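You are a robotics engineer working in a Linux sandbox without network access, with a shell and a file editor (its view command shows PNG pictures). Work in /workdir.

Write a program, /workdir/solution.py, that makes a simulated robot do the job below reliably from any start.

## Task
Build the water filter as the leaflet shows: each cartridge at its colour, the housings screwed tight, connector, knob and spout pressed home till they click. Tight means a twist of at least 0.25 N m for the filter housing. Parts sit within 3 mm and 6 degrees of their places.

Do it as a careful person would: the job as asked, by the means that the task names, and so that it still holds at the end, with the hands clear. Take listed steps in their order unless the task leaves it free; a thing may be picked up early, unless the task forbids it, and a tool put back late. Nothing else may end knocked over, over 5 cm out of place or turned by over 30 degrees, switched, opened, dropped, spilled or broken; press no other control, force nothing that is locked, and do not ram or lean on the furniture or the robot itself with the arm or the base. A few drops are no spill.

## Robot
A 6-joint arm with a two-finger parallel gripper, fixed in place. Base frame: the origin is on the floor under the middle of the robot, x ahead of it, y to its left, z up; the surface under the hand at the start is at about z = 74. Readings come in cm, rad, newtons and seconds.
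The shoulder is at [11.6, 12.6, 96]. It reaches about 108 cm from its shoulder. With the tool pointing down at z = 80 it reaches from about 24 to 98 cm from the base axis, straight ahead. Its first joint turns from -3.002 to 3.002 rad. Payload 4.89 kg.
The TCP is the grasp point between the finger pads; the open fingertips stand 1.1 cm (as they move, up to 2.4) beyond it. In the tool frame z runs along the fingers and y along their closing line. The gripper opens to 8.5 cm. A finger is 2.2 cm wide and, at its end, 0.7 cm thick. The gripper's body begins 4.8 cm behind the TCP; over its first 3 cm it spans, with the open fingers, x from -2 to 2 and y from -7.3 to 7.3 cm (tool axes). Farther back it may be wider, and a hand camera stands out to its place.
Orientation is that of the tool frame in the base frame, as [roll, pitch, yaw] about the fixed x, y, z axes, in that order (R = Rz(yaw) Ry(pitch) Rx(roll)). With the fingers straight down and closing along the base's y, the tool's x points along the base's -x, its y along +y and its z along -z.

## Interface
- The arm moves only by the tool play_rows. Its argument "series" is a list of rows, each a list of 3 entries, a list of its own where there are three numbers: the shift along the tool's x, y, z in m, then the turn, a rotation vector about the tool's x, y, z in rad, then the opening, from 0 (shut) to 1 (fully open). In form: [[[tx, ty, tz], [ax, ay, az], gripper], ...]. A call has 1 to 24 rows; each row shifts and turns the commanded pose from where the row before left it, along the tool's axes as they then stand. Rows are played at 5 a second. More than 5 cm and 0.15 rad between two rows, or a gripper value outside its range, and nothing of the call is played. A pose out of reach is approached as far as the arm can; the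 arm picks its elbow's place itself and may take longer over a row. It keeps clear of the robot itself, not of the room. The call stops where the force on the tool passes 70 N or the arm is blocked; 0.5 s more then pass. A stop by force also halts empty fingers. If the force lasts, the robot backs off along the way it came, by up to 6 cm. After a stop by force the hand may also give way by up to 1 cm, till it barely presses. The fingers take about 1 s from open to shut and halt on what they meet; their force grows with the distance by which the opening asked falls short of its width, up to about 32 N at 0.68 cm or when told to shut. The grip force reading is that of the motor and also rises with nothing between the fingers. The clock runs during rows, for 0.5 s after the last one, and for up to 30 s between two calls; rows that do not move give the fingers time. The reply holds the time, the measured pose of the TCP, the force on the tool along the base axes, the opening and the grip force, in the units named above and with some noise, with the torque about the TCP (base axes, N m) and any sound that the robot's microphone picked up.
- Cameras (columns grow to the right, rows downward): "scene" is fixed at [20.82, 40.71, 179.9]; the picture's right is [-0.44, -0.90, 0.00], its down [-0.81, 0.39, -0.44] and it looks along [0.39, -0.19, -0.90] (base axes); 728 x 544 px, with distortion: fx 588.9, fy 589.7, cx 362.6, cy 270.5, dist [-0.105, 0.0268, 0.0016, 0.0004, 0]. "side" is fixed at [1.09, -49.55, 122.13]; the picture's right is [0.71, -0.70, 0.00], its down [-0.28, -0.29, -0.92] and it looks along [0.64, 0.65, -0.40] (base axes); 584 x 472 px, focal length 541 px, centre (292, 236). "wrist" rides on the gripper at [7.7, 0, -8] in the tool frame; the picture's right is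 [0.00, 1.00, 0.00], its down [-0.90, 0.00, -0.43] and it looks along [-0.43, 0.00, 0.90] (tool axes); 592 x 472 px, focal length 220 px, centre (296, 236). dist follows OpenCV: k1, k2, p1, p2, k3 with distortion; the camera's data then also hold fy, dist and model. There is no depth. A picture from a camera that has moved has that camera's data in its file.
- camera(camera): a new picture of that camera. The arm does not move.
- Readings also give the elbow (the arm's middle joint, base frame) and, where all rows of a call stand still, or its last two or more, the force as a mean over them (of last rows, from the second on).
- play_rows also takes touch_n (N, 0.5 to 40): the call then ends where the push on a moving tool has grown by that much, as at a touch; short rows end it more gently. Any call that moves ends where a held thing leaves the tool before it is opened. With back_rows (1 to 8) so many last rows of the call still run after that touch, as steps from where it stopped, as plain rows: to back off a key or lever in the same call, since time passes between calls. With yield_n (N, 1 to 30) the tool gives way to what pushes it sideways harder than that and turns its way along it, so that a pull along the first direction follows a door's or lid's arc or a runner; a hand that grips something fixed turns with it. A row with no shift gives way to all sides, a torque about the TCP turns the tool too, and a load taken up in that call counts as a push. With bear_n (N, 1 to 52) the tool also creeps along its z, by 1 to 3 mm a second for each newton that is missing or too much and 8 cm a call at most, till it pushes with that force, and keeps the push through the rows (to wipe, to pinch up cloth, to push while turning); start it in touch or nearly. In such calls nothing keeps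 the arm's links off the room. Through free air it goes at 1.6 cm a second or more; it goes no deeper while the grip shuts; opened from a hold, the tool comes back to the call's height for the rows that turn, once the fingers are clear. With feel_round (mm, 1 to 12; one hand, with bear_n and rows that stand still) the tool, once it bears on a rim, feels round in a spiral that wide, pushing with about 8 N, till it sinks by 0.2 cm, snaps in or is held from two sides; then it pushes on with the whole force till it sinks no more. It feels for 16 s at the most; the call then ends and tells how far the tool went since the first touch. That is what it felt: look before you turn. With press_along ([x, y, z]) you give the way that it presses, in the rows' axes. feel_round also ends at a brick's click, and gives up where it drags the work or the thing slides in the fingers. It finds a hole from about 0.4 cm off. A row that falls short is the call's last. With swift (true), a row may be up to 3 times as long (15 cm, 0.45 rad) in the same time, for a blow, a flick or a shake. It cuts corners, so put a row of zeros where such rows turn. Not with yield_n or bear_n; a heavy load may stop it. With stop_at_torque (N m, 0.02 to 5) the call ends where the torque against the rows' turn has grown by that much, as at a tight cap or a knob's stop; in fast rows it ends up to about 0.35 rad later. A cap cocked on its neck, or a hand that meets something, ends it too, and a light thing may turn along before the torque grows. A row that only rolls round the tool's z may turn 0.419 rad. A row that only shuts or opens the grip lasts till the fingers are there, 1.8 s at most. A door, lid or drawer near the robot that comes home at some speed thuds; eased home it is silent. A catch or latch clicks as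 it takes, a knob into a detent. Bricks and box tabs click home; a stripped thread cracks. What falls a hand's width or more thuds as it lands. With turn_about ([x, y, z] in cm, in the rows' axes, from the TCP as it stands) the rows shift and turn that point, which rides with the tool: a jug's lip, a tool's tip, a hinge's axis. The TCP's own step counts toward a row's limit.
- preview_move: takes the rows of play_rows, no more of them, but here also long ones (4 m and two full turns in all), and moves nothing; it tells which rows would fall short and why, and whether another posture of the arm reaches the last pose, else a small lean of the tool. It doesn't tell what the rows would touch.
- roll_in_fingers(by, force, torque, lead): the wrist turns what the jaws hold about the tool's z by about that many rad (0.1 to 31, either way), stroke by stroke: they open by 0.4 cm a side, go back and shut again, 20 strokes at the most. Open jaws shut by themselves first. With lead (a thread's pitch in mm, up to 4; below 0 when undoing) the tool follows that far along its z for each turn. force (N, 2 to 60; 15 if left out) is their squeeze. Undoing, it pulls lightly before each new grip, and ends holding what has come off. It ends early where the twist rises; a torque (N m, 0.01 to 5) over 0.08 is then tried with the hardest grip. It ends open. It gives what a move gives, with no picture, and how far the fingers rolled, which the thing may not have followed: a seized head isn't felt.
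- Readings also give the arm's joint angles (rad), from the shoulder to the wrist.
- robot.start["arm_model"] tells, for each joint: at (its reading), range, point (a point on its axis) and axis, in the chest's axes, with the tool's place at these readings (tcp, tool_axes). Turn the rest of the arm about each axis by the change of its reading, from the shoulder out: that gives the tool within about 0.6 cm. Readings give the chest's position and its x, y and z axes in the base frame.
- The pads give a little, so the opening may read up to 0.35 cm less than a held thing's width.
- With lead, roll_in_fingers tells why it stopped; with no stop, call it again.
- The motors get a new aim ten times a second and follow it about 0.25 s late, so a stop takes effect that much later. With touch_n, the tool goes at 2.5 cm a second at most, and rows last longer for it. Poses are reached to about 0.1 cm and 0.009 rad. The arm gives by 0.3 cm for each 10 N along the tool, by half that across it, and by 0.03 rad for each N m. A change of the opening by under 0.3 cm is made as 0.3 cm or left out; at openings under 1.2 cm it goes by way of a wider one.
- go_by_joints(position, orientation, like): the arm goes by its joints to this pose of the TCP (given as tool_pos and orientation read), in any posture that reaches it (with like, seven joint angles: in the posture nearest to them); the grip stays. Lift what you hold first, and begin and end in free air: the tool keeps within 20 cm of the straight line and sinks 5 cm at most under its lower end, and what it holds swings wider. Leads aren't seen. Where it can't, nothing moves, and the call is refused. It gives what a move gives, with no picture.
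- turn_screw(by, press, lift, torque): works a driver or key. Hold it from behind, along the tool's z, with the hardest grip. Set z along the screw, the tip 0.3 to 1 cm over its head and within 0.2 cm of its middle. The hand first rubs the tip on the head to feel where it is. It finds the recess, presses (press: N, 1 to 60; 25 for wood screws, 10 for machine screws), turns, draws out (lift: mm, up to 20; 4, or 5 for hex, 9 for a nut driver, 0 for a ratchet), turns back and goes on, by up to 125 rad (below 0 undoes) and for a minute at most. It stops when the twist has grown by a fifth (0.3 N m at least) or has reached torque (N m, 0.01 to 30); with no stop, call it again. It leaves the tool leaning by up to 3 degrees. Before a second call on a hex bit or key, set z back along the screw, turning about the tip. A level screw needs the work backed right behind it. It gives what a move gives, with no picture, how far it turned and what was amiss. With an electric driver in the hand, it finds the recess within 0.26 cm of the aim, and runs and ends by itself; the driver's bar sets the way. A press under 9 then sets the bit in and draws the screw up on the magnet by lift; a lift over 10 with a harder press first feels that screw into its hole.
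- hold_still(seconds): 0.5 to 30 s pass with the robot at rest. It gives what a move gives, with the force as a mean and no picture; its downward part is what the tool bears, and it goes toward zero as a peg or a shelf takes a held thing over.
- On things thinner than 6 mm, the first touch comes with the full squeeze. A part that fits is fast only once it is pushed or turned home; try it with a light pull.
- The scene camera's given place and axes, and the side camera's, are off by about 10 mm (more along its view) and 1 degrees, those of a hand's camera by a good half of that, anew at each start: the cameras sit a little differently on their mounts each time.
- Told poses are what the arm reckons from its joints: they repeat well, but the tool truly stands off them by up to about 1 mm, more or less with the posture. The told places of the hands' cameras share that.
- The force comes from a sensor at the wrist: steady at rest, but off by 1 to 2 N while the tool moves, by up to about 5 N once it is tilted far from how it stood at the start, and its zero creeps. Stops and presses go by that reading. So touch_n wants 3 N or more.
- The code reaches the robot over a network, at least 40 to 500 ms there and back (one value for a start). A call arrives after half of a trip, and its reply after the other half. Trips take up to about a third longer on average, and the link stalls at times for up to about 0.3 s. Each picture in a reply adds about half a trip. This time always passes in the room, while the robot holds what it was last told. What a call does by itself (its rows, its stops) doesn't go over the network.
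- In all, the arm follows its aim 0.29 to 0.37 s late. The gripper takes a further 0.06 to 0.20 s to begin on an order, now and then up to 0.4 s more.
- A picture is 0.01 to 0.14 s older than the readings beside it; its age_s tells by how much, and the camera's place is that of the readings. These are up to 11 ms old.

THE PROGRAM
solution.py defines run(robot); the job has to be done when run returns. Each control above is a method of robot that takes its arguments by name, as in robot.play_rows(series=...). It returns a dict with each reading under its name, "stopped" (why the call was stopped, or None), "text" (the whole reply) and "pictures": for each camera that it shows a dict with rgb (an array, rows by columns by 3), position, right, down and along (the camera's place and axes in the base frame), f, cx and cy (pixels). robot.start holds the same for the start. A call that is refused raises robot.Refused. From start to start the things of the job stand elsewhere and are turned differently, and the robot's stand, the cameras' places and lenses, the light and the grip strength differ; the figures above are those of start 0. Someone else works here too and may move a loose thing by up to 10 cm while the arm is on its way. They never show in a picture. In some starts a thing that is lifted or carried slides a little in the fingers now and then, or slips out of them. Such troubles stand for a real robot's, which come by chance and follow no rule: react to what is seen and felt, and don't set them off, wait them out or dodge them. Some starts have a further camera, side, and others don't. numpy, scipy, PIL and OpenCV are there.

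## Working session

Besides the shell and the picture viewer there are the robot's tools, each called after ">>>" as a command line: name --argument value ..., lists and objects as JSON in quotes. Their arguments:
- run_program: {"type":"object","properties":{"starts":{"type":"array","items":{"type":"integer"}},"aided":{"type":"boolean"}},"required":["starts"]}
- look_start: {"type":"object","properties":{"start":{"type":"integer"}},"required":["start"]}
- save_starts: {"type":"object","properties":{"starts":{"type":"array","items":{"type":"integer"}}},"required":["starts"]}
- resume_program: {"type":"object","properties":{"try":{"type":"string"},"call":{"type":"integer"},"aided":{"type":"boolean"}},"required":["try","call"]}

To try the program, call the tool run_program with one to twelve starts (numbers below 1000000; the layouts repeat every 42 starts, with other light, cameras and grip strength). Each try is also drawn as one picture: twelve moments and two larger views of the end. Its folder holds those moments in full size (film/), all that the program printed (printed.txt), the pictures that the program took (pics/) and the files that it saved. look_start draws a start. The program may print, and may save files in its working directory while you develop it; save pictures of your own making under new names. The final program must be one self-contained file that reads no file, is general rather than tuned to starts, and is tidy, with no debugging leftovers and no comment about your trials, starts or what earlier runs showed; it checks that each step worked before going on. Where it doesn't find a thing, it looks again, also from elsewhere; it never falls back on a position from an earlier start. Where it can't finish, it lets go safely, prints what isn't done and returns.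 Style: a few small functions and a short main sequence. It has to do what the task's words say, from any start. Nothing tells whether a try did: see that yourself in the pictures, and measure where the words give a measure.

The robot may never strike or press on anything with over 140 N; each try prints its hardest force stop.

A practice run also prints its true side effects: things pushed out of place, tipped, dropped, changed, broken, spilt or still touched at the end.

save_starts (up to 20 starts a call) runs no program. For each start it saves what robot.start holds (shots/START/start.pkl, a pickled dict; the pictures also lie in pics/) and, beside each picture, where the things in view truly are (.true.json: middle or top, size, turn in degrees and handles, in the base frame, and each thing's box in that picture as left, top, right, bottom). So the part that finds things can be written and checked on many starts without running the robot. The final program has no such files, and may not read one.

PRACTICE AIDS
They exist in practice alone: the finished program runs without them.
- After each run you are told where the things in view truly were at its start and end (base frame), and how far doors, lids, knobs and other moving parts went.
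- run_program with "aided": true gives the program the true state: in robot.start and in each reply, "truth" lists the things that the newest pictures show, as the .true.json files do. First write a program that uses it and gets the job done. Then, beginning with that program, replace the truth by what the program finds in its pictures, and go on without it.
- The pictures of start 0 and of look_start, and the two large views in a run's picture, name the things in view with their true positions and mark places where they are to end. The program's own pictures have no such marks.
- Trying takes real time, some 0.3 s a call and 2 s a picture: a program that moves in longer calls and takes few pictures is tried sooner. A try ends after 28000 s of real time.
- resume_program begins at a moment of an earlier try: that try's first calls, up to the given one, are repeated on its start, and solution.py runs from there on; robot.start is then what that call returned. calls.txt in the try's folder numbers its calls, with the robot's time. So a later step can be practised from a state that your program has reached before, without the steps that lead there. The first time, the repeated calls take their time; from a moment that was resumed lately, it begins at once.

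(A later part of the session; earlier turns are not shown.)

```bash
cd /workdir; cat dev/src/70_work.py
```

```text
# ---------------------------------------------------------------- handling

def loose_parts(job, step):
    """The loose parts of a step's kind, the handiest first."""
    home = apply(job.world.frames["base"], step.home)
    return sorted((part for part in job.world.parts if part.name == step.name and not part.fitted),
                  key=lambda part: (np.linalg.norm(part.place - home) > 5, part.snags, abs(part.axis[2]) < 0.7,
                                    np.linalg.norm(part.place - SHOULDER)))


def find_loose(job, step):
    """A loose part of the step's kind, and close pictures of it."""
    if not loose_parts(job, step):
        search_everywhere(job, step.name)
    for offsets in ([(-3, 7), (-3, -7)], [(-11, -4), (2, 5)]) * 3:
        for part in loose_parts(job, step)[:1]:
            views = inspect(job, part, offsets)
            if views:
                return part, views
    del job.world.misses[:1]
    raise Setback(f"the {step.name} was not found")


def missed(job, part, how):
    """Notes that a part could not be had where it was seen. Returns the setback."""
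    part.snags += 1
    job.world.misses.append((part.name, part.place))
    return Setback(f"the {part.name} {how}")


def holding(job):
    return job.held is not None and job.arm.opening > KINDS[job.held.name].width - 0.4


def check_hold(job):
    if not holding(job):
        raise Setback(f"the {job.held.name} slipped out of the fingers")


def draw_out(job, way):
    """Lifts the held part, but lets go of it where it is stuck."""
    stuck, part = job.arm.feel(shifted(job.arm.aim, way), 10), job.held
    check_hold(job)
    if stuck:
        let_go(job)
        raise missed(job, part, "is stuck")


def pick(job, grasp, views):
    """Grips a part, after a last look from right above it."""
    arm, part, width = job.arm, grasp.part, KINDS[grasp.part.name].width
    arm.asked = min(width + grasp.gap, FULL_OPENING)
    job.travel(drawn_in(shifted(grasp.tool, HOVER * Z)))
    view, covers = job.snap(), job.world.covers(part.place, part)
    slack = (0.1, 0.1, 0.04, 0.01, 0.01, 0.01)
    seen = examine(part.name, part.pose, views + [view], covers, slack, (4, 3, 2, 1.5))
    if examine(part.name, seen.pose, [view], covers, slack, (3, 2)).score < 0.22 and not part.snags and part.shape is not SPOUT:
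        part.snags += 1
        raise Setback(f"the {part.name} is no longer there")
    goal = seen.pose @ inverse(part.pose) @ grasp.tool
    arm.settle(shifted(goal, min(HOVER - 1, part.shape.radius * 2 + 1) * Z))
    if arm.feel(shifted(goal, -0.22 * Z * (part.shape is SEAL)), 4) and np.linalg.norm(arm.pose[:3, 3] - goal[:3, 3]) > 0.3:
        raise missed(job, part, "has something in the way of the fingers")
    arm.grip(max(width - 1.2, 0))
    if abs(arm.opening - width) > 0.4:
        raise missed(job, part, "did not come between the fingers")
    job.held, job.grip, job.searched = part, inverse(arm.pose) @ goal @ grasp.grip, []
    job.grip[1, 3] = grasp.grip[1, 3]


def tool_for(job, frame, above=0.0):
    """The tool pose that puts the held part at a frame, or some way above it."""
    return shifted(frame @ inverse(job.grip), above * Z)


def let_go(job, rise=HOVER):
    """Opens the fingers and lifts them off. They leave the spout lengthwise, since one may be under its arc."""
    arm, part, job.held = job.arm, job.held, None
    part.pose = arm.pose @ job.grip
    arm.grip(KINDS[part.name].width + 0.9)
    clear = shifted(arm.aim, -3.5 * arm.aim[:3, 2] if part.shape is SPOUT else 0.5 * Z)
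    arm.move(clear, drawn_in(shifted(clear, (rise - 0.5) * Z)))


def set_down(job, goal):
    """Sets the held part on the table."""
    job.travel(tool_for(job, goal, 4))
    check_hold(job)
    follow_grip(job, job.snap())
    job.arm.move(tool_for(job, goal, 0.8))
    job.arm.feel(tool_for(job, goal, -SETTLING - 0.5), 3, 0.2)
    check_hold(job)
    let_go(job)


def poke(job, start, *strokes):
    """Lowers the shut fingers to a pose or onto what lies there, makes gentle strokes, and lifts them off."""
    arm = job.arm
    arm.asked = 0.0
    job.travel(drawn_in(shifted(start, HOVER * Z)))
    arm.settle(shifted(start, 3 * Z))
    arm.feel(start, 4, 0.3)
    for way in strokes:
        if arm.feel(shifted(arm.aim, way), 9, 0.3):
            break
    arm.move(drawn_in(shifted(arm.aim, HOVER * Z)))


def ease_seal(job, seal, home):
    """Pushes a seal on that lies partly over its neck, or strokes its high side down where that hangs on the rim."""
    short = level_distance(seal.place, home)
    if short > 0.6:
        way = unit((home - seal.place) * [1, 1, 0])
        tip, strokes = home - (short + 3.9) * way - 0.1 * Z, [(short + 0.45) * way, -0.3 * way]
    else:
        way = unit(-seal.axis * np.sign(seal.axis[2]) * [1, 1, 0])
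        tip, strokes = home + 2.3 * way + 2.2 * Z, [0.75 * way - 0.7 * Z, -Z]
    start = next(poking(job.world, tip, way), None)
    if start is not None:
        poke(job, start, *strokes)
    seal.snags += 1


def nudge(job, part):
    """Moves a part on a little that the fingers have no room to grip."""
    plan = plan_nudge(job.world, part)
    if plan is None:
        raise missed(job, part, "lies where it can't be gripped")
    poke(job, *plan)
    part.pose = shifted(part.pose, plan[1] * [0.6, 0.6, 0])


def take(job, step, part, views):
    """Takes a part, or brings it nearer to that. Returns whether it is now held so that it can go to its seat."""
    grasp = plan_grasp(job.world, part, step)
    if grasp.tool is None:
        part.snags += 1
        if part.snags > 1:
            nudge(job, part)
        return False
    pick(job, grasp, views)
    draw_out(job, 2.5 * (part.axis if part.shape is SPOUT and part.axis[2] > 0.95 else Z))
    job.seat = inverse(job.world.frames["base"]) @ grasp.goal
    if not grasp.seats:
        set_down(job, grasp.goal)
    return grasp.seats


def fetch(job, step):
    """Returns a part for the step. Either it is held and ready for its seat, or it rests there under the hand."""
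    for _ in range(9):
        part, views = find_loose(job, step)
        home = apply(job.world.frames["base"], step.home)
        there = not step.push and level_distance(part.place, home) < 0.5 and part.snags < 4
        if there and abs(part.axis[2]) > np.cos(0.09) and part.place[2] - home[2] < (1.4 if part.shape is HOUSING else 0.3):
            part.snags += 1
            job.travel(rolled(part.place + (part.shape.top + HOVER) * Z, -Z, 0))
            return part
        if part.shape is SEAL and level_distance(part.place, home) < 2.1 and part.snags < 3:
            ease_seal(job, part, home)
        elif take(job, step, part, views):
            return part
    raise missed(job, part, "could not be taken the right way up")


# ---------------------------------------------------------------- fitting the parts

def line_up(job, step):
    """Brings the held part just over its seat, by what the camera sees of both. Returns the seat's pose."""
    frames = job.world.frames
    for above, go in ((step.lead + 4, job.travel), (step.lead + 1.2, lambda tool: job.arm.feel(tool, 6))):
        go(tool_for(job, frames["base"] @ job.seat, above))
        check_hold(job)
        view = job.snap()
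        askew = not follow_grip(job, view) and step.name == "seal"
        if not follow_base(job, [view]):
            refind_base(job)
            job.travel(tool_for(job, frames["base"] @ job.seat, step.lead + 4))
        tool = tool_for(job, frames["base"] @ job.seat)
        if askew or body_clearance(job.world, tool, job.held) < 0.2 or not reachable(tool):
            raise Setback(f"the {step.name} has turned in the fingers")
    job.arm.settle(tool_for(job, frames["base"] @ job.seat, step.lead + 0.4))
    return frames["base"] @ job.seat


def short_of(job, goal):
    """How far the held part stands above a pose."""
    return (job.arm.pose @ job.grip)[2, 3] - goal[2, 3]


def lower(job, goal, height, force, step):
    """Moves the held part straight to a height above a pose. Returns whether it met something on the way."""
    met = job.arm.feel(shifted(job.arm.aim, (height - short_of(job, goal)) * Z), force, step)
    check_hold(job)
    return met


def insert(job, step, goal, spiral):
    """Lowers the held part into its seat, and presses it till it clicks where it is that kind. Returns whether it is home."""
    arm, clicks = job.arm, job.arm.clicks
    met = arm.feel(tool_for(job, goal, step.lead - 0.8), 4, 0.2)
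    check_hold(job)
    if step.push and not met:
        arm.feel(tool_for(job, goal), 4, 0.3)
    if step.push or met and short_of(job, goal) > step.lead - 0.55:
        arm.play([arm.aim] * 4, bear_n=step.push or 6, feel_round=spiral, press_along=(-arm.aim[2, :3]).tolist())
    if step.push:
        return arm.clicks > clicks
    if short_of(job, goal) > 0.25 or not met:
        lower(job, goal, -0.3, 4, 0.4)
    check_hold(job)
    return short_of(job, goal) < (2.5 if step.name == "housing" else 0.35)


def tap_in(job, step, goal):
    """Taps the spout's foot round the socket's mouth, mainly along the pads. Returns whether it has entered."""
    spots = [0.16 * np.array([column + row % 2 / 2, 0.87 * row]) for column, row in product(range(-4, 5), range(-2, 3))]
    for spot in sorted(spots, key=lambda spot: np.hypot(spot[0], 1.6 * spot[1]))[:25]:
        above = short_of(job, goal) + 0.35 * spot.any()
        aside = shifted(goal, pad_axes(job.arm.pose)[:, :2] @ spot)
        job.arm.move(shifted(job.arm.aim, 0.35 * spot.any() * Z), tool_for(job, aside, above))
        lower(job, goal, step.lead - 0.9, 5, 0.2)
        if short_of(job, goal) < step.lead - 0.6:
            return True
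    return False


def insert_spout(job, step, goal):
    """The spout is too long for feeling round under pressure, which would swing it in the fingers."""
    clicks, spout = job.arm.clicks, job.held
    if not tap_in(job, step, goal):
        return False
    lower(job, goal, 0.7, 5, 0.3)
    for force in (step.push, step.push + 7) if job.seat[0, 0] > 0.99 else ():
        lower(job, goal, -1.3, force, 0.1)
        if job.arm.clicks > clicks:
            return True
    let_go(job)
    spout.pose = shifted(goal, 0.4 * Z)
    raise Setback("the spout stands loose in its socket")


def drop_seal(job, goal):
    """Hooks the seal's far side over the neck, draws it back, and lowers it till the inner finger nearly touches the rim."""
    outward = unit((goal[:3, 3] - tool_for(job, goal)[:3, 3]) * [1, 1, 0])
    dipped = pose(goal[:3, 3] - 0.4 * Z, turn(0.12 * np.cross(Z, outward)) @ goal[:3, :3])
    job.arm.settle(tool_for(job, shifted(dipped, 0.08 * outward), 0.7))
    job.arm.feel(tool_for(job, shifted(dipped, 0.08 * outward), 0.15), 3, 0.2)
    job.arm.feel(tool_for(job, shifted(dipped, -0.08 * outward), -0.2), 3, 0.1)


def seat(job, step):
    """Puts the held part in its seat, lining it up anew where it does not go in."""
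    if step.name == "seal":
        return drop_seal(job, line_up(job, step))
    for spiral in (3, 4, 5):
        goal = line_up(job, step)
        if insert_spout(job, step, goal) if step.name == "spout" else insert(job, step, goal, spiral):
            return
        draw_out(job, max(step.lead + 1 - short_of(job, goal), 1) * Z)
    raise Setback(f"the {step.name} did not go home")


def grip_housing(job, place, roll):
    """Turns the open hand to one end of its range, and takes a housing by its top. Returns the twist that reads idle."""
    arm = job.arm
    arm.grip(KINDS["housing"].width + 1.0)
    arm.move(rolled(place + 4.0 * Z, -Z, roll_of(arm.aim)))
    arm.roll(roll - roll_of(arm.aim), 0.41)
    idle = arm.twist
    arm.grip(0)
    if abs(arm.opening - KINDS["housing"].width) > 0.4:
        raise Setback("the fingers did not get the housing")
    return idle


def tighten(job, idle):
    """Turns slowly till the housing resists, then in small steps. Returns whether it is tight, or the wrist at its end."""
    arm, met = job.arm, False
    for _ in range(40):
        if arm.twist - idle > TIGHT or roll_of(arm.pose) > 2.8:
            break
        met = met or arm.twist - idle > 0.15
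        if met:
            arm.roll(0.02, 0.03, bear_n=12)
        else:
            met = bool(arm.roll(min(0.7, 2.85 - roll_of(arm.pose)), 0.03, bear_n=12, stop_at_torque=0.15))
    return arm.twist - idle > TIGHT


def screw(job, housing, place):
    """Screws down a housing that stands on its neck, stroke by stroke. Where it binds early, it is undone again."""
    arm, tight = job.arm, False
    while not tight and housing.turned < 2 * THREAD_TURN:
        idle = grip_housing(job, place - min(housing.turned, THREAD_TURN) * THREAD_PITCH / (2 * np.pi) * Z, -2.8)
        quick = min(5.6, THREAD_TURN - 1.5 - housing.turned)
        if quick < 1 or arm.roll(quick, 0.35, bear_n=6, stop_at_torque=0.2) or quick < 5:
            tight = tighten(job, idle)
        housing.turned += roll_of(arm.pose) + 2.8
    if tight and housing.turned > 0.7 * THREAD_TURN:
        return arm.grip(KINDS["housing"].width + 1.0)
    for _ in range(int(housing.turned / 5.6) + 1 if tight else 0):
        grip_housing(job, place, 2.8)
        arm.roll(-5.6, 0.35)
    housing.turned, housing.snags = 0.0, housing.snags + 1
    raise Setback("the housing did not take its thread")


def fit_part(job, step):
    """Does one step. A click or the twist proves the parts that go fast; the others are checked with the camera."""
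    part = job.held or fetch(job, step)
    if job.held:
        seat(job, step)
        part.fitted = step if step.push else None
        let_go(job, 0.5 if part.shape is HOUSING else HOVER)
    if part.shape is HOUSING:
        screw(job, part, seat_of(job.world, step)[:3, 3])
        part.fitted = step
        job.arm.move(shifted(job.arm.aim, HOVER * Z))
    if part.fitted:
        part.pose = job.world.frames["base"] @ pose(step.home)
        follow_base(job, [job.snap()], (0.3, 0.3, 0.05, 0.001, 0.001, 0.03), (8, 6, 4, 3, 2, 1.5))
    elif confirm(job, step, part, [job.snap()]):
        part.fitted = step
    else:
        raise Setback(f"the {step.name} does not sit right")


def put_aside(job):
    """Sets the held part on the bench: on an end if the hand can stand so, else as it is held."""
    part, held = job.held, (job.arm.pose @ job.grip)[:3, :3]
    level = swing(held[:, 2] * np.copysign(1, held[2, 2]), Z) @ held
    for rotation, spot, angle in product((level, held), bench(job.world, part)[:5], TURNS):
        goal = pose(spot - (part.shape.skin @ rotation[2]).min() * Z, turn(angle * Z) @ rotation)
        if all(reachable(tool, 2) and body_clearance(job.world, tool, part) > 1 for tool in (tool_for(job, goal), tool_for(job, goal, HOVER))):
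            return set_down(job, goal)
    raise Setback(f"there is no room to put the {part.name} down")


def recover(job, failures):
    """Frees the hand after a setback, and looks for a part that was lost. The spout, which can't stand, is kept a while."""
    arm, part, place = job.arm, job.held, job.arm.pose[:3, 3] * [1, 1, 0] + TABLE * Z
    arm.grip(arm.asked)
    if not holding(job):
        job.held = None
        job.world.parts = [other for other in job.world.parts if other is not part]
        arm.grip(arm.opening + 1.0)
    arm.play(line(arm.aim, drawn_in(shifted(arm.aim, np.clip(TABLE + 30 - arm.aim[2, 3], 0, 3) * Z))))
    if job.held and (part.shape is not SPOUT or failures > 2):
        put_aside(job)
    elif part and not job.held:
        search_near(job, place)
        audit(job)


def open_steps(job):
    return [step for step in STEPS if not any(part.fitted is step for part in job.world.parts)]


def build(job):
    """Takes the steps in their order, with several attempts at each."""
    failures, checked = 0, False
    while open_steps(job):
        try:
            if failures:
                recover(job, failures)
            if open_steps(job)[0].name == "housing" and not checked:
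                audit(job)
                checked = True
            fit_part(job, open_steps(job)[0])
            failures, job.world.misses = 0, []
        except Exception:
            failures += 1
            if failures > 7:
                raise


def withdraw(job):
    """Puts down what the hand still holds, and takes the hand away from the work."""
    if holding(job):
        put_aside(job)
    if job.surveys:
        job.travel(rest_pose(job.world))


def run(robot):
    job = Job(robot)
    for stage in ((take_stock, build), (withdraw,)):
        try:
            for work in stage:
                work(job)
        except Exception as reason:
            print(f"Stopped because {reason}.")
    left = open_steps(job)
    print(f"Not done: {', '.join(step.name for step in left)}." if left else "The filter is built.")
```

```bash
cd /workdir; cat dev/src/50_plan.py; cat dev/src/45_world.py
```

```text
# ---------------------------------------------------------------- planning grips and ways

HOVER = 6.0
SETTLING = 0.4  # How far a flat part may have to fall where the fingers reach the table before it.
TURNS = np.arange(24) * np.pi / 12
Grasp = namedtuple("Grasp", "cost part tool grip gap goal seats")


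@lru_cache
def finger_points(opening):
    """Points on the fingers and the palm, in the tool frame."""
    points = [[x, y, -4.8] for x in (-2, 0, 2) for y in (0, 1, 2)] + [3.9 * heading(a) - 8.3 * Z for a in np.linspace(0, np.pi, 7)]
    for y0, z0, y1, z1, radius, width in gripper_links(opening):
        way = unit(np.array([0, y1 - y0, z1 - z0])) * radius
        middles = np.linspace([0, y0, z0] - way, [0, y1, z1], 6 if width < 1.2 else 4)
        points += [middle + side * np.cross(X, way) + x * X for middle in middles for side in (1, -1)
                   for x in np.linspace(-width, width, 5 if width < 1.2 else 3)]
    return np.vstack([points, np.array(points) * [1, -1, 1]])


def share_on_pads(name, grip, stretch):
    """How much of a stretch of a part's axis lies between the pads."""
    points = apply(grip, np.outer(np.linspace(*stretch, 40), Z))
    return np.mean((np.abs(points[:, 0]) < 1.05) & (points[:, 2] < tip_depth(KINDS[name].width)))


def grips(name, slant):
    """Poses of a part in the tool frame, with its axis slanted against the fingers, and how insecure each is."""
    kind, rotation, found = KINDS[name], hand_down(0, slant).T, []
    if name == "seal":
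        found = [(pose((tip_depth(kind.width) - 0.03) * Z, turn(tip * X) @ rotation) @ pose(side * Y), 6 * abs(tip))
                 for tip, side in product((0.3, 0, -0.3), (-2.49, 2.49))]
    depths = (0.05, 0.15, 0.3, 0.45, 0.65, 0.9, 1.25, 1.65)
    for (rank, stretch), across, depth in product(enumerate(kind.stretches), (0, -0.4, 0.4, -0.75, 0.75), depths):
        grip = pose([across, 0, tip_depth(kind.width) - depth] - np.mean(stretch) * rotation[:, 2], rotation)
        share = share_on_pads(name, grip, stretch)
        if share > 0.5:
            found.append((grip, 5 * (1 - share) + 1.5 * across ** 2 + 0.2 * depth + 4 * rank))
    return np.array([grip for grip, _ in found]), np.array([cost for _, cost in found])


def body_clearance(world, tool, but=None):
    balls = arm_balls(tool)
    return (world.clearance(balls[:, :3], but, 10) - balls[:, 3]).min()


def stance_costs(world, part, frame, holds, gap):
    """For each turn about the part's axis and each grip: how awkward the hand stands when the part is at the frame."""
    width, backs = KINDS[part.name].width, np.linalg.inv(holds)
    fingers = np.vstack([finger_points(width), finger_points(width + gap)])
    fingers = np.einsum("kij,nj->kni", backs[:, :3, :3], fingers) + backs[:, None, :3, 3]
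    costs = np.full((len(TURNS), len(holds)), np.inf)
    for row, angle in list(zip(costs, TURNS))[::6 if part.shape is SPOUT else 1]:
        turned = frame @ pose(rotation=turn(angle * Z))
        tool = turned @ backs[len(backs) // 2]
        lean, above = angle_between(tool[:3, 2], -Z), shifted(tool, HOVER * Z)
        if lean > 1.0 or not reachable(tool, 2) or not reachable(shifted(above, 0.8 * heading(bearing(tool[:3, 3]))), 2):
            continue
        body = min(body_clearance(world, tool, part), body_clearance(world, above, part))
        if body > 0.8:
            points = apply(turned, fingers)
            shut, opened = (half.min(1) for half in np.split(part.shape.distance(fingers @ turn(angle * Z).T), 2, axis=1))
            usable = (opened > 0.1) & (world.clearance(points, part).min(1) > 0.11)
            if part.shape is SPOUT:
                usable &= (shut > -0.12) & ((abs(np.sin(angle)) > 0.5) | (backs[:, 2, 3] < 11.6))
            if usable.any():
                spare = np.min([world.room(points[usable] + rise * Z, part).min(1) for rise in (0.8, 3.5)], axis=0)
                row[usable] = (np.where(spare > 0.11, 8 * np.maximum(0.9 - spare, 0) ** 2, np.inf) + 0.5 * max(3 - body, 0)
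                               + 3 * lean ** 2 + 0.12 * roll_of(tool) ** 2)
    return costs


def bench(world, but):
    """Places on the table in front of the base, the roomiest first."""
    spots = apply(world.frames["base"], [[x, y, 0] for x in range(-20, 25, 4) for y in (-13, -17, -21)])
    spots[:, 2] = world.frames["base"][2, 3]
    room = world.room(spots + 2 * Z, but, 14)
    cramped = np.maximum(46 - np.hypot(*spots[:, :2].T), 0) ** 2 / 4
    return spots[np.argsort(cramped + 0.02 * np.linalg.norm(spots - but.place, axis=1) - room)]


def lying_poses(world, part, spot):
    """The ways of laying a part on its side at a spot, with the same side up as now."""
    side = pose(part.shape.radius * Z, turn(np.copysign(np.pi / 2, -part.pose[2, 0]) * Y)) @ pose(-part.shape.skin.mean(0))
    frames = [pose(spot, turn(angle * Z)) @ side for angle in TURNS[::3]]
    return [frame for frame in frames if world.room(apply(frame, part.shape.skin), part).min() > 0.5]


def ways_on(world, part, step):
    """Yields (cost, slant, goal): the ways of taking a part to its seat, then of standing it on the bench, then of
    laying it there so that it can be stood up, then of taking it there upside down. The spout is best held aslant, so
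    that its arc does not hide its foot. It can stand only in its socket, where it may first face any way."""
    slants = np.radians([sign * degrees for degrees in (0, 10, 20, 28, 35, 42, 50, 57, 70, 90, 110, 125) for sign in (1, -1)][1:])
    widest = {"housing": 0, "seal": 0, "connector": 0.9, "spout": 1.0}.get(part.name, 0.2 if part.shape is CARTRIDGE else 0.65)
    costs = 6 * np.abs(slants - 0.6) if part.shape is SPOUT else 2 * np.abs(slants)
    yield from ((costs[k], slants[k], seat_of(world, step)) for k in np.argsort(costs) if abs(slants[k]) <= widest)
    for spin in TURNS[6::6] if part.shape is SPOUT else ():
        yield from ((9.9, slant, seat_of(world, step) @ pose(rotation=turn(spin * Z))) for slant in slants if 0.8 < abs(slant) <= widest)
    spots = bench(world, part)
    if part.shape not in (CONNECTOR, SPOUT):
        standing = pose(spots[part.snags % 4] + (SETTLING - part.shape.bottom) * Z)
        yield from ((10 + 10 * (part.axis[2] > 0.95), slant, standing) for slant in slants if abs(slant) < 1)
    for least, spot in zip((25, 40, 55, 70), () if part.shape is SEAL else spots[::3]):
        lying = lying_poses(world, part, spot)
        costs = [stance_costs(world, part, frame, grips(part.name, 0.99 if part.shape is SPOUT else 0.75)[0], 1.5).min() for frame in lying]
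        yield from ((least + costs[k], slant, lying[k]) for k in np.argsort(costs) for slant in slants if abs(slant) > 0.7 and costs[k] < 15)
    if part.shape not in (SEAL, SPOUT):
        yield from ((90, np.pi + slant, pose(spots[0] + (SETTLING + part.shape.top) * Z) @ FLIP) for slant in slants if abs(slant) < 0.7)


def plan_grasp(world, part, step):
    """The best way to take hold of a part, with the pose that it is to be brought to. Only the spout's turn matters there.

    Where a part has given trouble, the choice is varied by chance.
    """
    whim = min(part.snags, 3) * np.random.default_rng(part.snags).random((len(TURNS), 1))
    frames = [part.pose, part.pose @ FLIP] if part.shape in (CARTRIDGE, SEAL) else [part.pose]
    best, picks = Grasp(np.inf, part, None, None, None, None, False), {}
    for cost, slant, goal in ways_on(world, part, step):
        if cost >= best.cost:
            break
        holds, insecurity = grips(part.name, slant)
        for (gap, narrowness), (index, frame) in product(((1.5, 0), (0.8, 2)), enumerate(frames)):
            if len(holds) and cost + narrowness + insecurity.min() < best.cost:
                if (slant, gap, index) not in picks:
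                    picks[slant, gap, index] = stance_costs(world, part, frame, holds, gap) + whim
                pick = picks[slant, gap, index] + cost + narrowness + insecurity
                if pick.min() < best.cost:
                    put = stance_costs(world, part, goal, holds, 0.8)
                    total = pick + (put if part.shape is SPOUT else put.min(0))
                    row, column = np.unravel_index(total.argmin(), total.shape)
                    if total.min() < best.cost:
                        tool = frame @ pose(rotation=turn(TURNS[row] * Z)) @ inverse(holds[column])
                        spin = 0 if part.shape is SPOUT else TURNS[put[:, column].argmin()] - TURNS[row]
                        best = Grasp(total.min(), part, tool, inverse(tool) @ frame, gap, goal @ pose(rotation=turn(spin * Z)), cost < 10)
    return best


def poking(world, tip, way):
    """Yields tool poses that put the shut fingers' tip at a point and their back toward a direction, upright ones first."""
    for lean in [0 * Z] + [size * heading(angle) for size in (0.3, 0.6) for angle in TURNS[::3]]:
        tools = [pose(tip, turn(lean) @ hand_down(bearing(way) + side)) @ pose(-tip_depth(0) * Z) for side in (np.pi / 2, -np.pi / 2)]
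        yield from (tool for tool in sorted(tools, key=lambda tool: abs(roll_of(tool)))
                    if reachable(tool, 2) and reachable(shifted(tool, 3 * Z)) and body_clearance(world, tool) > 1)


def nudges(world, part):
    """Yields (merit, fingertip, direction, whether it is on top) for pushing or dragging a part to where the hand has room."""
    skin, dice = apply(part.pose, part.shape.skin), np.random.default_rng(part.snags)
    low, high = skin[:, 2].min(), skin[:, 2].max()
    middle = np.array([*skin.mean(0)[:2], high])
    front = heading(bearing(bench(world, part)[0] - middle))
    for way in map(heading, TURNS):
        rooms = [world.room(skin + run * way + 0.2 * Z, part).min() for run in (0, 1, 2, 3)]
        if min(rooms) > min(rooms[0], 0) - 0.1:
            merit = 0.5 * world.room(middle + 3 * way + [Z, 8 * Z], part, 7).mean() + way @ front + dice.normal(0, 0.08 * part.snags)
            yield merit - 1.6, skin[skin[:, 2] > high - 0.15].mean(0) - 0.2 * Z, way, True
            for share in (0.3, 0.5, 0.7, 0.85):
                depth = (1 - share) * (high - low)
                behind = ((skin[skin[:, 2] > high - depth - 0.3] - middle) @ way).min() - 1.1
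                yield merit - share, middle + behind * way - depth * Z, way, False


def plan_nudge(world, part):
    """The start and the stroke of the best nudge that the hand has room for, or None."""
    for _, tip, way, on_top in sorted(nudges(world, part), key=lambda option: -option[0]):
        move = 3.5 * way - 0.15 * Z
        for start in poking(world, tip, way):
            fingers = apply(start, finger_points(0)) + np.array([0 * Z, 2 * Z, 4 * Z, move / 3, move / 1.5, move])[:, None]
            if (world.clearance(fingers, part).min() > 0.1 and (on_top or part.shape.distance(apply(inverse(part.pose), fingers[:3])).min() > 0.1)
                    and reachable(shifted(start, move), 2) and body_clearance(world, shifted(start, move)) > 1):
                return start, move
    return None


def way_is_clear(world, corners, points, but, margin=2.0):
    poses = corners[:1] + [step for a, b in zip(corners, corners[1:]) for step in line(a, b, 3.0, 0.25)]
    return (world.clearance(np.array([apply(tool, points) for tool in poses]), but, margin + 1).min() > margin
            and all(reachable(tool) and body_clearance(world, tool, but) > margin for tool in poses[1:] or poses))


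def plan_way(world, start, goal, points, but):
    """The corners of a way that lifts some points of the tool frame over everything, and keeps the arm clear."""
    front = apply(world.frames["base"], [0, -8, 0])
    for height in (12.5, 15, 18, 21, 25, 30, 36):
        ends = [drawn_in(shifted(tool, max(TABLE + height - apply(tool, points)[:, 2].min(), 0) * Z), 0.3) for tool in (start, goal)]
        middle = rolled([*front[:2], max(end[2, 3] for end in ends)], -Z, (roll_of(start) + roll_of(goal)) / 2)
        for corners in (ends, [ends[0], middle, ends[1]]):
            if way_is_clear(world, corners, points, but):
                return corners
    raise Setback("there is no clear way")


def low_poses(world, poses, points, but):
    """Sets poses as low as some points of the tool frame allow, with gentle slopes in between. None where that fails."""
    heights = []
    for tool in poses:
        lowest = apply(tool, points)[:, 2].min()
        options = (drawn_in(shifted(tool, (TABLE + height - lowest) * Z), 0.3) for height in np.arange(3.5, 22, 1.5))
        heights.append(next((option[2, 3] for option in options if way_is_clear(world, [option], points, but, 3.0)), np.inf))
    heights = np.maximum(heights, [poses[0][2, 3]] + [0] * (len(poses) - 2) + [poses[-1][2, 3]])
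    apart = np.abs(np.subtract.outer(range(len(poses)), range(len(poses))))
    heights = (heights - 3.0 * np.maximum(apart - 1, 0)).max(1)
    if np.isfinite(heights).all():
        way = [drawn_in(shifted(tool, (height - tool[2, 3]) * Z), 0.3) for tool, height in zip(poses, heights)]
        return way if way_is_clear(world, way, points, but) else None


def plan_carry(world, start, goal, points, but):
    """A slow and low way for a held part, so that it would fall neither far nor among the things on the base. May be None."""
    base = world.frames["base"]

    def risk(way):
        return sum(apply(tool, points)[:, 2].min() + 20 * all(np.abs(tool[:2, 3]) < [21, 8]) for tool in inverse(base) @ way)

    fronts = [apply(base, apply(inverse(base), tool[:3, 3]) * [1, 0, 1] - 12 * Y) for tool in (start, goal)]
    ways = [low_poses(world, [start] + line(start, goal, 2.5, via=via), points, but) for via in ([], fronts[1:], fronts)]
    return min(filter(None, ways), key=risk, default=None)


def rest_pose(world):
    return pose(apply(world.frames["base"], [0, -12, 30]), hand_down(bearing(world.frames["base"][:3, 1])))


def plan_look(world, mount, place, eye, points, but=None):
    """A tool pose that puts the camera near the eye, if possible with the place in the upper part of its picture."""
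    outward = bearing(place - SHOULDER)
    options = product((0, 0.6, -0.6, 1.2, -1.2), (0, -0.25, 0.25, 0.5, 0.75), (0, 3, 7, 12), (0, 4, 8, 13, 19))
    for swerve, lean, rise, pull in sorted(options, key=lambda o: 6 * abs(o[0]) + 4 * abs(o[1]) + o[2] + 0.8 * o[3]):
        rotation = hand_down(outward + swerve, lean)
        tool = pose(eye + rise * Z - pull * heading(outward) - rotation @ mount[:3, 3], rotation)
        right, down, depth = apply(inverse(tool @ mount), place)
        if abs(right) < 0.75 * depth and -0.7 * depth < down < 0 and reachable(tool) and way_is_clear(world, [tool], points, but, 3):
            return tool
    return rest_pose(world)


class Part:
    """A part with its pose, how well the pictures bore that out, the step in which it was fitted, how often it has
    been in the way of that, and how far it has been screwed."""

    def __init__(self, name, frame, score=0.0):
        self.name, self.shape, self.pose, self.score = name, KINDS[name].shape, frame, score
< truncated lines 246-306 >
...ints)[..., 1] + 8) < 3.2)] += RAIL
        return height


def seat_of(world, step):
    """Where the hand lets go of a step's part. A seal falls the last bit, and a housing is screwed down from there."""
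    return world.frames["base"] @ pose(step.home + step.early * Z)


def tints(view, pixels):
    logs = np.log(sample(view.image, pixels) ** 2 + 0.02)
    return np.stack([logs[..., 0] - logs[..., 1], logs[..., 2] - logs[..., 1], logs.mean(-1)], -1)


def table_tint(world, view):
    """The tint that the bare table has in a picture."""
    points = Plan(pose([*view.eye[:2], TABLE]), (-36, -36), (36, 36), 1.5).points.reshape(-1, 3)
    height = world.ground(points)
    points = points + np.outer(height, Z)
    bare = view.shows(points) & (world.room(points + 2 * Z) > 0.9) & (np.hypot(*(points - view.eye)[:, :2].T) < 1.2 * (view.eye[2] - TABLE))
    found = tints(view, view.project(points[bare])) - np.outer(height[bare], BOARD_TINT)
    warmth = found[:, 0] - found[:, 1]
    return np.median(found[warmth >= np.percentile(warmth, 30)], axis=0) if len(found) > 10 else np.array([0.25, -0.25, -1.0])


def likeness(name, tint):
    """How likely a tint beside the table's belongs to a kind of part rather than to wood."""
    kind, warmth, cast = KINDS[name], tint[..., 0] - tint[..., 1], tint[..., 0] + tint[..., 1]
    own = np.exp(-0.5 * (((tint - kind.tint) / kind.spread) ** 2).sum(-1))
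    wood = np.exp(-0.5 * ((np.maximum(np.abs(warmth + 0.06) - 0.06, 0) / 0.05) ** 2 + (cast / 0.1) ** 2))
    return own / (own + wood + 0.05)


def postures(shape):
    """The ways in which a part may rest at the origin, in groups: on an end, on its side, leaning on an edge."""
    slim = shape.top - shape.bottom > 2 * shape.radius
    groups = [[pose(-shape.bottom * Z)], [along(shape.radius * Z, heading(angle)) for angle in np.arange(16) * np.pi / 16]]
    lift = 0.42 * shape.radius - 0.9 * shape.bottom
    return groups if slim else groups + [[pose(lift * Z, turn(0.43 * heading(angle))) for angle in np.arange(8) * np.pi / 4]]


LEVELS = np.array([0.3, 0.9, 1.4, 2.0, 2.8, 4.0, 6.0, 8.0])


def colour_evidence(world, views, plan, names):
    """For each kind, how much the places at each level over the ground look like it from all sides."""
    ground = plan.points + world.ground(plan.points)[..., None] * Z
    evidence = np.zeros((len(names), len(LEVELS), *plan.shape), np.float32)
    for index, level in enumerate(LEVELS):
        points, total, count = ground + level * Z, evidence[:, index], np.full(plan.shape, 0.1)
        for view in views:
            distance = np.linalg.norm(points - view.eye, axis=2)
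            seen = view.shows(points) & (distance < 2 * (view.eye[2] - TABLE))
            weight = (25 / np.maximum(distance[seen], 20)) ** 2
            tint = tints(view, view.project(points[seen])) - view.table
            count[seen] += weight
            for layer, name in zip(total, names):
                layer[seen] += weight * likeness(name, tint)
        total /= count
    return dict(zip(names, evidence))


def template_merit(shape, rest, evidence, cell):
    """For each place: the evidence inside the upper half of a part that rests there, less that around it."""
    steps = np.arange(-16, 17) * cell
    levels = np.flatnonzero(LEVELS > 0.7 * rest[2, 3])
    z, y, x = np.meshgrid(LEVELS[levels], steps, steps, indexing="ij")
    distance = shape.distance(apply(inverse(rest), np.stack([x, y, z], -1)))
    inside = distance < 0
    used = np.flatnonzero(inside.any((1, 2)))
    gap = np.array([ndimage.distance_transform_edt(~inside[k]) * cell for k in used])
    around = (gap > 0.5) & (gap < 1.3)
    kernels = inside[used] / inside.sum() - 0.8 * around / around.sum()
    return sum(cv2.filter2D(evidence[level], -1, kernel, borderType=cv2.BORDER_REPLICATE) for level, kernel in zip(levels[used], kernels))


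def colour_guesses(world, name, evidence, plan):
    """Poses at which the colours speak for a part."""
    kind, found = KINDS[name], []
    ground = plan.points + world.ground(plan.points)[..., None] * Z
    vacant = world.room(ground + 1.5 * Z) > 0
    for rests in postures(kind.shape):
        merit = np.array([template_merit(kind.shape, rest, evidence, plan.cell) for rest in rests])
        for _, (row, column) in plan.peaks(merit.max(0) * vacant - 0.08, 1.5, world.missing(name) + 2):
            for rest in [rests[k] for k in np.argsort(-merit[:, row, column])[:2]]:
                frame = pose(ground[row, column], plan.frame[:3, :3]) @ rest
                found += [frame, frame @ FLIP][:1 + kind.shape.ends_differ]
    return found


def holder_guesses(world):
    """Poses of the spout in its holder or loose in its socket, turned any way."""
    holders = [world.frames[name] @ pose(place) for name, place in (("spout board", SPOUT_HOLDER), ("base", STEPS[-1].home)) if name in world.frames]
    return [holder @ pose(rotation=turn(yaw * Z) @ turn(0.06 * X)) for holder in holders for yaw in np.arange(0, 2 * np.pi, 0.2)]


def seat_guesses(world, name, place, span):
    """Poses of a part that rests loosely on one of its seats near a place. A seal may also hang there on one side."""
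    guesses = [pose(step.home + step.early * (name == "housing") * Z) for step in STEPS if step.name == name and not step.push]
    if name == "seal":
        guesses += [pose(neck - 0.45 * Z, turn(0.27 * heading(k * np.pi / 4))) for neck in NECKS for k in range(8)]
    return [guess for guess in world.frames["base"] @ np.reshape(guesses, (-1, 4, 4)) if level_distance(guess[:3, 3], place) < span]


def edge_maps(view):
    """For eight directions: how near each pixel is to an edge that runs across that direction."""
    down, right = np.gradient(cv2.GaussianBlur(view.image, (0, 0), 0.7), axis=(0, 1))
    size = np.sqrt((right ** 2 + down ** 2).sum(2))
    shares = [((right * np.cos(angle) + down * np.sin(angle)) ** 2).sum(2) / (size ** 2 + 1e-9) for angle in np.arange(8) * np.pi / 8]
    strengths = [np.float32(share ** 3 * size / (size + 0.015)) for share in shares]
    return np.array([cv2.GaussianBlur(cv2.dilate(strength, np.ones((3, 3))), (0, 0), 1.0) * view.free for strength in strengths])


def outline_merit(shape, rest, places, slopes, view, edges):
    """How well a shape's outline meets a picture's edges where it rests at each of many places, with a slope for each."""
    middle = places[len(places) // 2]
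    points, tangents = (column[::len(column) // 40 + 1] for column in shape.outline(apply(inverse(rest), view.eye - middle))[:2])
    ways = view.project(middle + apply(rest, points + 0.01 * tangents)) - view.project(middle + apply(rest, points))
    facing = np.round(np.arctan2(ways[:, 0], -ways[:, 1]) * 8 / np.pi).astype(int) % 8
    points = places[:, None] + apply(rest, points) + (slopes @ apply(rest, points).T)[..., None] * Z
    pixels = (view.project(points) + 0.5).clip(0, np.array(edges.shape[:0:-1]) - 1).astype(int)
    return edges[facing, pixels[..., 1], pixels[..., 0]].mean(1)


def attitudes(shape):
    """The ways in which a fallen part may have come to lie."""
    if shape is SPOUT:
        return [turn(yaw * Z) @ turn(side * np.pi / 2 * Y) for yaw in np.arange(0, 2 * np.pi, 0.07) for side in (1, -1)]
    rises = np.linspace(1, -1 if shape.ends_differ else 0, min(int(30 * (shape.top ** 2 + shape.radius ** 2)), 240))
    return [swing(Z, np.sqrt(1 - rise ** 2) * heading(2.4 * k) + rise * Z) for k, rise in enumerate(rises)]


def edge_guesses(world, shape, views, place, span):
    """Lets a shape rest in every attitude all round a place, the spout at the slope that brings it lowest. Returns the
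    poses at which its outline best meets edges."""
    frame = pose([*place[:2], world.frames["base"][2, 3]])
    plan, wide = Plan(frame, (-span, -span), (span, span), 0.4), Plan(frame, (-span - 14, -span - 14), (span + 14, span + 14), 0.2)
    tops = np.max([(world.room(wide.points + level * Z) < 0) * (level + 0.1) for level in np.arange(0.1, 13, 0.2)], axis=0)
    spots, maps = plan.points.reshape(-1, 3), [edge_maps(view) for view in views]
    grades = np.array([[x, y, 0] for x, y in product((0, -0.08, 0.08, -0.18, 0.18, -0.32, 0.32) if shape is SPOUT else (0,), repeat=2)])
    rests, tried = [pose(rotation=rotation) @ pose(-shape.core.mean(0)) for rotation in attitudes(shape)], []
    for rest in rests:
        skin = apply(rest, shape.skin)
        cells = ((spots[:, :2] + skin[:, None, :2] - wide.points[0, 0, :2]) / wide.cell + 0.5).astype(int)
        under = np.float32(tops[cells[..., 1], cells[..., 0]])
        heights = np.array([(under - np.float32(skin @ (Z + grade))[:, None]).max(0) for grade in grades])
        places, slopes = spots + np.outer(heights.min(0), Z), grades[heights.argmin(0)]
        tried.append(np.c_[places, slopes, sum(outline_merit(shape, rest, places, slopes, *seen) for seen in zip(views, maps))])
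    tried = np.reshape(tried, (len(rests), *plan.shape, 7))
    return [along(tried[k, row, column, :3], Z - tried[k, row, column, 3:6]) @ rests[k]
            for _, (row, column) in plan.peaks(tried[..., 6].max(0), 0.8, 20) for k in np.argsort(-tried[:, row, column, 6])[:3]]


def near_views(views, place, count=5):
    seen = [view for view in views if view.shows(place[None])[0]]
    return sorted(seen, key=lambda view: np.linalg.norm(view.eye - place))[:count]


def colour_match(name, frame, views, covers=()):
    points = apply(frame, KINDS[name].shape.core)
    shown = [points[view.shows(points + 0.5 * unit(view.eye - points), covers)] for view in views]
    seen = [likeness(name, tints(view, view.project(some)) - view.table) for view, some in zip(views, shown)]
    return np.concatenate(seen).mean() if sum(map(len, seen)) else 0.0


def examine(name, guess, views, covers=(), slack=(0.7, 0.7, 0.4, 0.2, 0.2, 0.2), reaches=(6, 5, 4, 3, 2, 1.5)):
    """Fits a part near a guess, and scores it by edges and colours."""
    views = near_views(views, apply(guess, KINDS[name].shape.core.mean(0)))
    if not views:
        return Part(name, guess)
    frame, match, _ = fit(KINDS[name].shape, guess, views, slack, reaches, covers=covers)
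    return Part(name, frame, match * np.sqrt(colour_match(name, frame, views, covers)))


def appraise(world, name, guess, views, **options):
    """Examines a part that is not yet in the world. Its score falls where it would sink into things or float, and where
    the fingers have missed it before."""
    views = [view for view in views if not world.behind_leaflet(guess[:3, 3], view.eye)]
    part = examine(name, guess, views, world.covers(guess[:3, 3]), **options)
    gap = world.clearance(apply(part.pose, part.shape.skin)).min()
    misses = sum(missed == name != "spout" and np.linalg.norm(place - part.place) < 2.5 for missed, place in world.misses)
    part.score *= np.clip(1.3 + gap, 0.3, 1) * np.clip(1.5 - gap, 0.7, 1) * 0.75 ** misses
    return part


def best_of(parts):
    return max(parts, key=lambda part: part.score)


def straighten(world, part, views):
    """Sets a part straight that seems to rest on level ground, unless the pictures speak against that."""
    rotation, spout = part.pose[:3, :3], part.shape is SPOUT
    if spout and abs(rotation[2, 0]) > 0.95:
        rotation = swing(rotation[:, 0], rotation[2, 0] * Z) @ rotation
    elif not spout and (abs(part.axis[2]) > 0.8 or part.shape in (CAP, KNOB, COLLAR) and abs(part.axis[2]) < 0.25):
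        rotation = swing(Z, unit(part.axis * (Z if abs(part.axis[2]) > 0.8 else X + Y)))
    else:
        return part
    heights = world.ground(apply(part.pose, SPOUT.skin) if spout else circle(part.place, part.shape.radius - 0.2, 16)[0])
    height = world.frames["base"][2, 3] + heights.max() - (part.shape.skin @ rotation[2]).min() - 0.1 * spout
    if abs(part.place[2] - height) > (1.5 if spout else 0.4) or np.mean(heights == heights.max()) <= 0.5:
        return part
    level, slack = pose([*part.place[:2], height], rotation), (0.3, 0.3, 0.05, 0.002, 0.002, 0.1)
    straight = appraise(world, part.name, level, views, slack=slack, reaches=(6, 5, 4, 3, 2, 1.5)[0 if spout else 3:])
    return straight if straight.score > 0.88 * part.score else part


def polish(world, part, views):
    """The best of several fits that begin around a part's pose, either way round. A collar on its rim mirrors too much for that."""
    dice, shape = np.random.default_rng(0), part.shape
    part, middle = appraise(world, part.name, part.pose, views), pose(shape.core.mean(0) * (shape is SPOUT))
    for trial in range(1, 7) if shape is SPOUT else range(13):
        jolt = pose(dice.normal(0, 0.3, 3), turn(dice.normal(0, 0.05 if shape is SPOUT else 0.15, 3))) if trial % 12 else pose()
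        guess = part.pose @ middle @ jolt @ inverse(middle)
        flipped = trial % 3 == 0 and shape.ends_differ and (shape is not COLLAR or abs(part.axis[2]) > 0.3)
        part = best_of([part, appraise(world, part.name, guess @ FLIP if flipped else guess, views)])
    return straighten(world, part, views)


def hollowness(part, views):
    """How much darker the upper face of a cap or knob is inside the rim of its hollow than on that rim."""
    face = part.shape.top if part.axis[2] > 0 else part.shape.bottom
    inner, outer = (apply(part.pose, circle(face * Z, radius, 32)[0]) for radius in HOLLOWS[part.name])
    return np.median([tints(view, view.project(outer))[:, 2] - tints(view, view.project(inner))[:, 2] for view in views])


def best_fits(world, name, guesses, views):
    """The best distinct fits for a kind of part, one more than are missing."""
    ranked = sorted((appraise(world, name, guess, views) for guess in guesses), key=lambda part: -part.score)
    distinct = [part for k, part in enumerate(ranked) if all(np.linalg.norm(part.place - other.place) > 1.5 for other in ranked[:k])]
    likely = [part for part in distinct if part.score > 0.2 and world.vacant(part)]
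    return [best_of([part, polish(world, part, views)]) for part in likely[:world.missing(name) + 1]]


def find_parts(world, views, plan, least, fallen=None):
    """Adds to the world the missing parts that the pictures show on a plan. Around a place, they may lie anyhow."""
    names = [name for name in KINDS if world.missing(name)]
    evidence = colour_evidence(world, views, plan, names)
    for name in names:
        shape = KINDS[name].shape
        guesses = holder_guesses(world) if shape is SPOUT else colour_guesses(world, name, evidence[name], plan)
        found = best_fits(world, name, guesses + seat_guesses(world, name, plan.frame[:3, 3], 20), views)
        if fallen is not None and all(part.score < 0.65 for part in found):
            found += best_fits(world, name, edge_guesses(world, shape, views, fallen, 15), views)
        for part in sorted(found, key=lambda option: -option.score):
            if part.score > least and world.missing(name) and world.vacant(part):
                world.parts.append(part)
```

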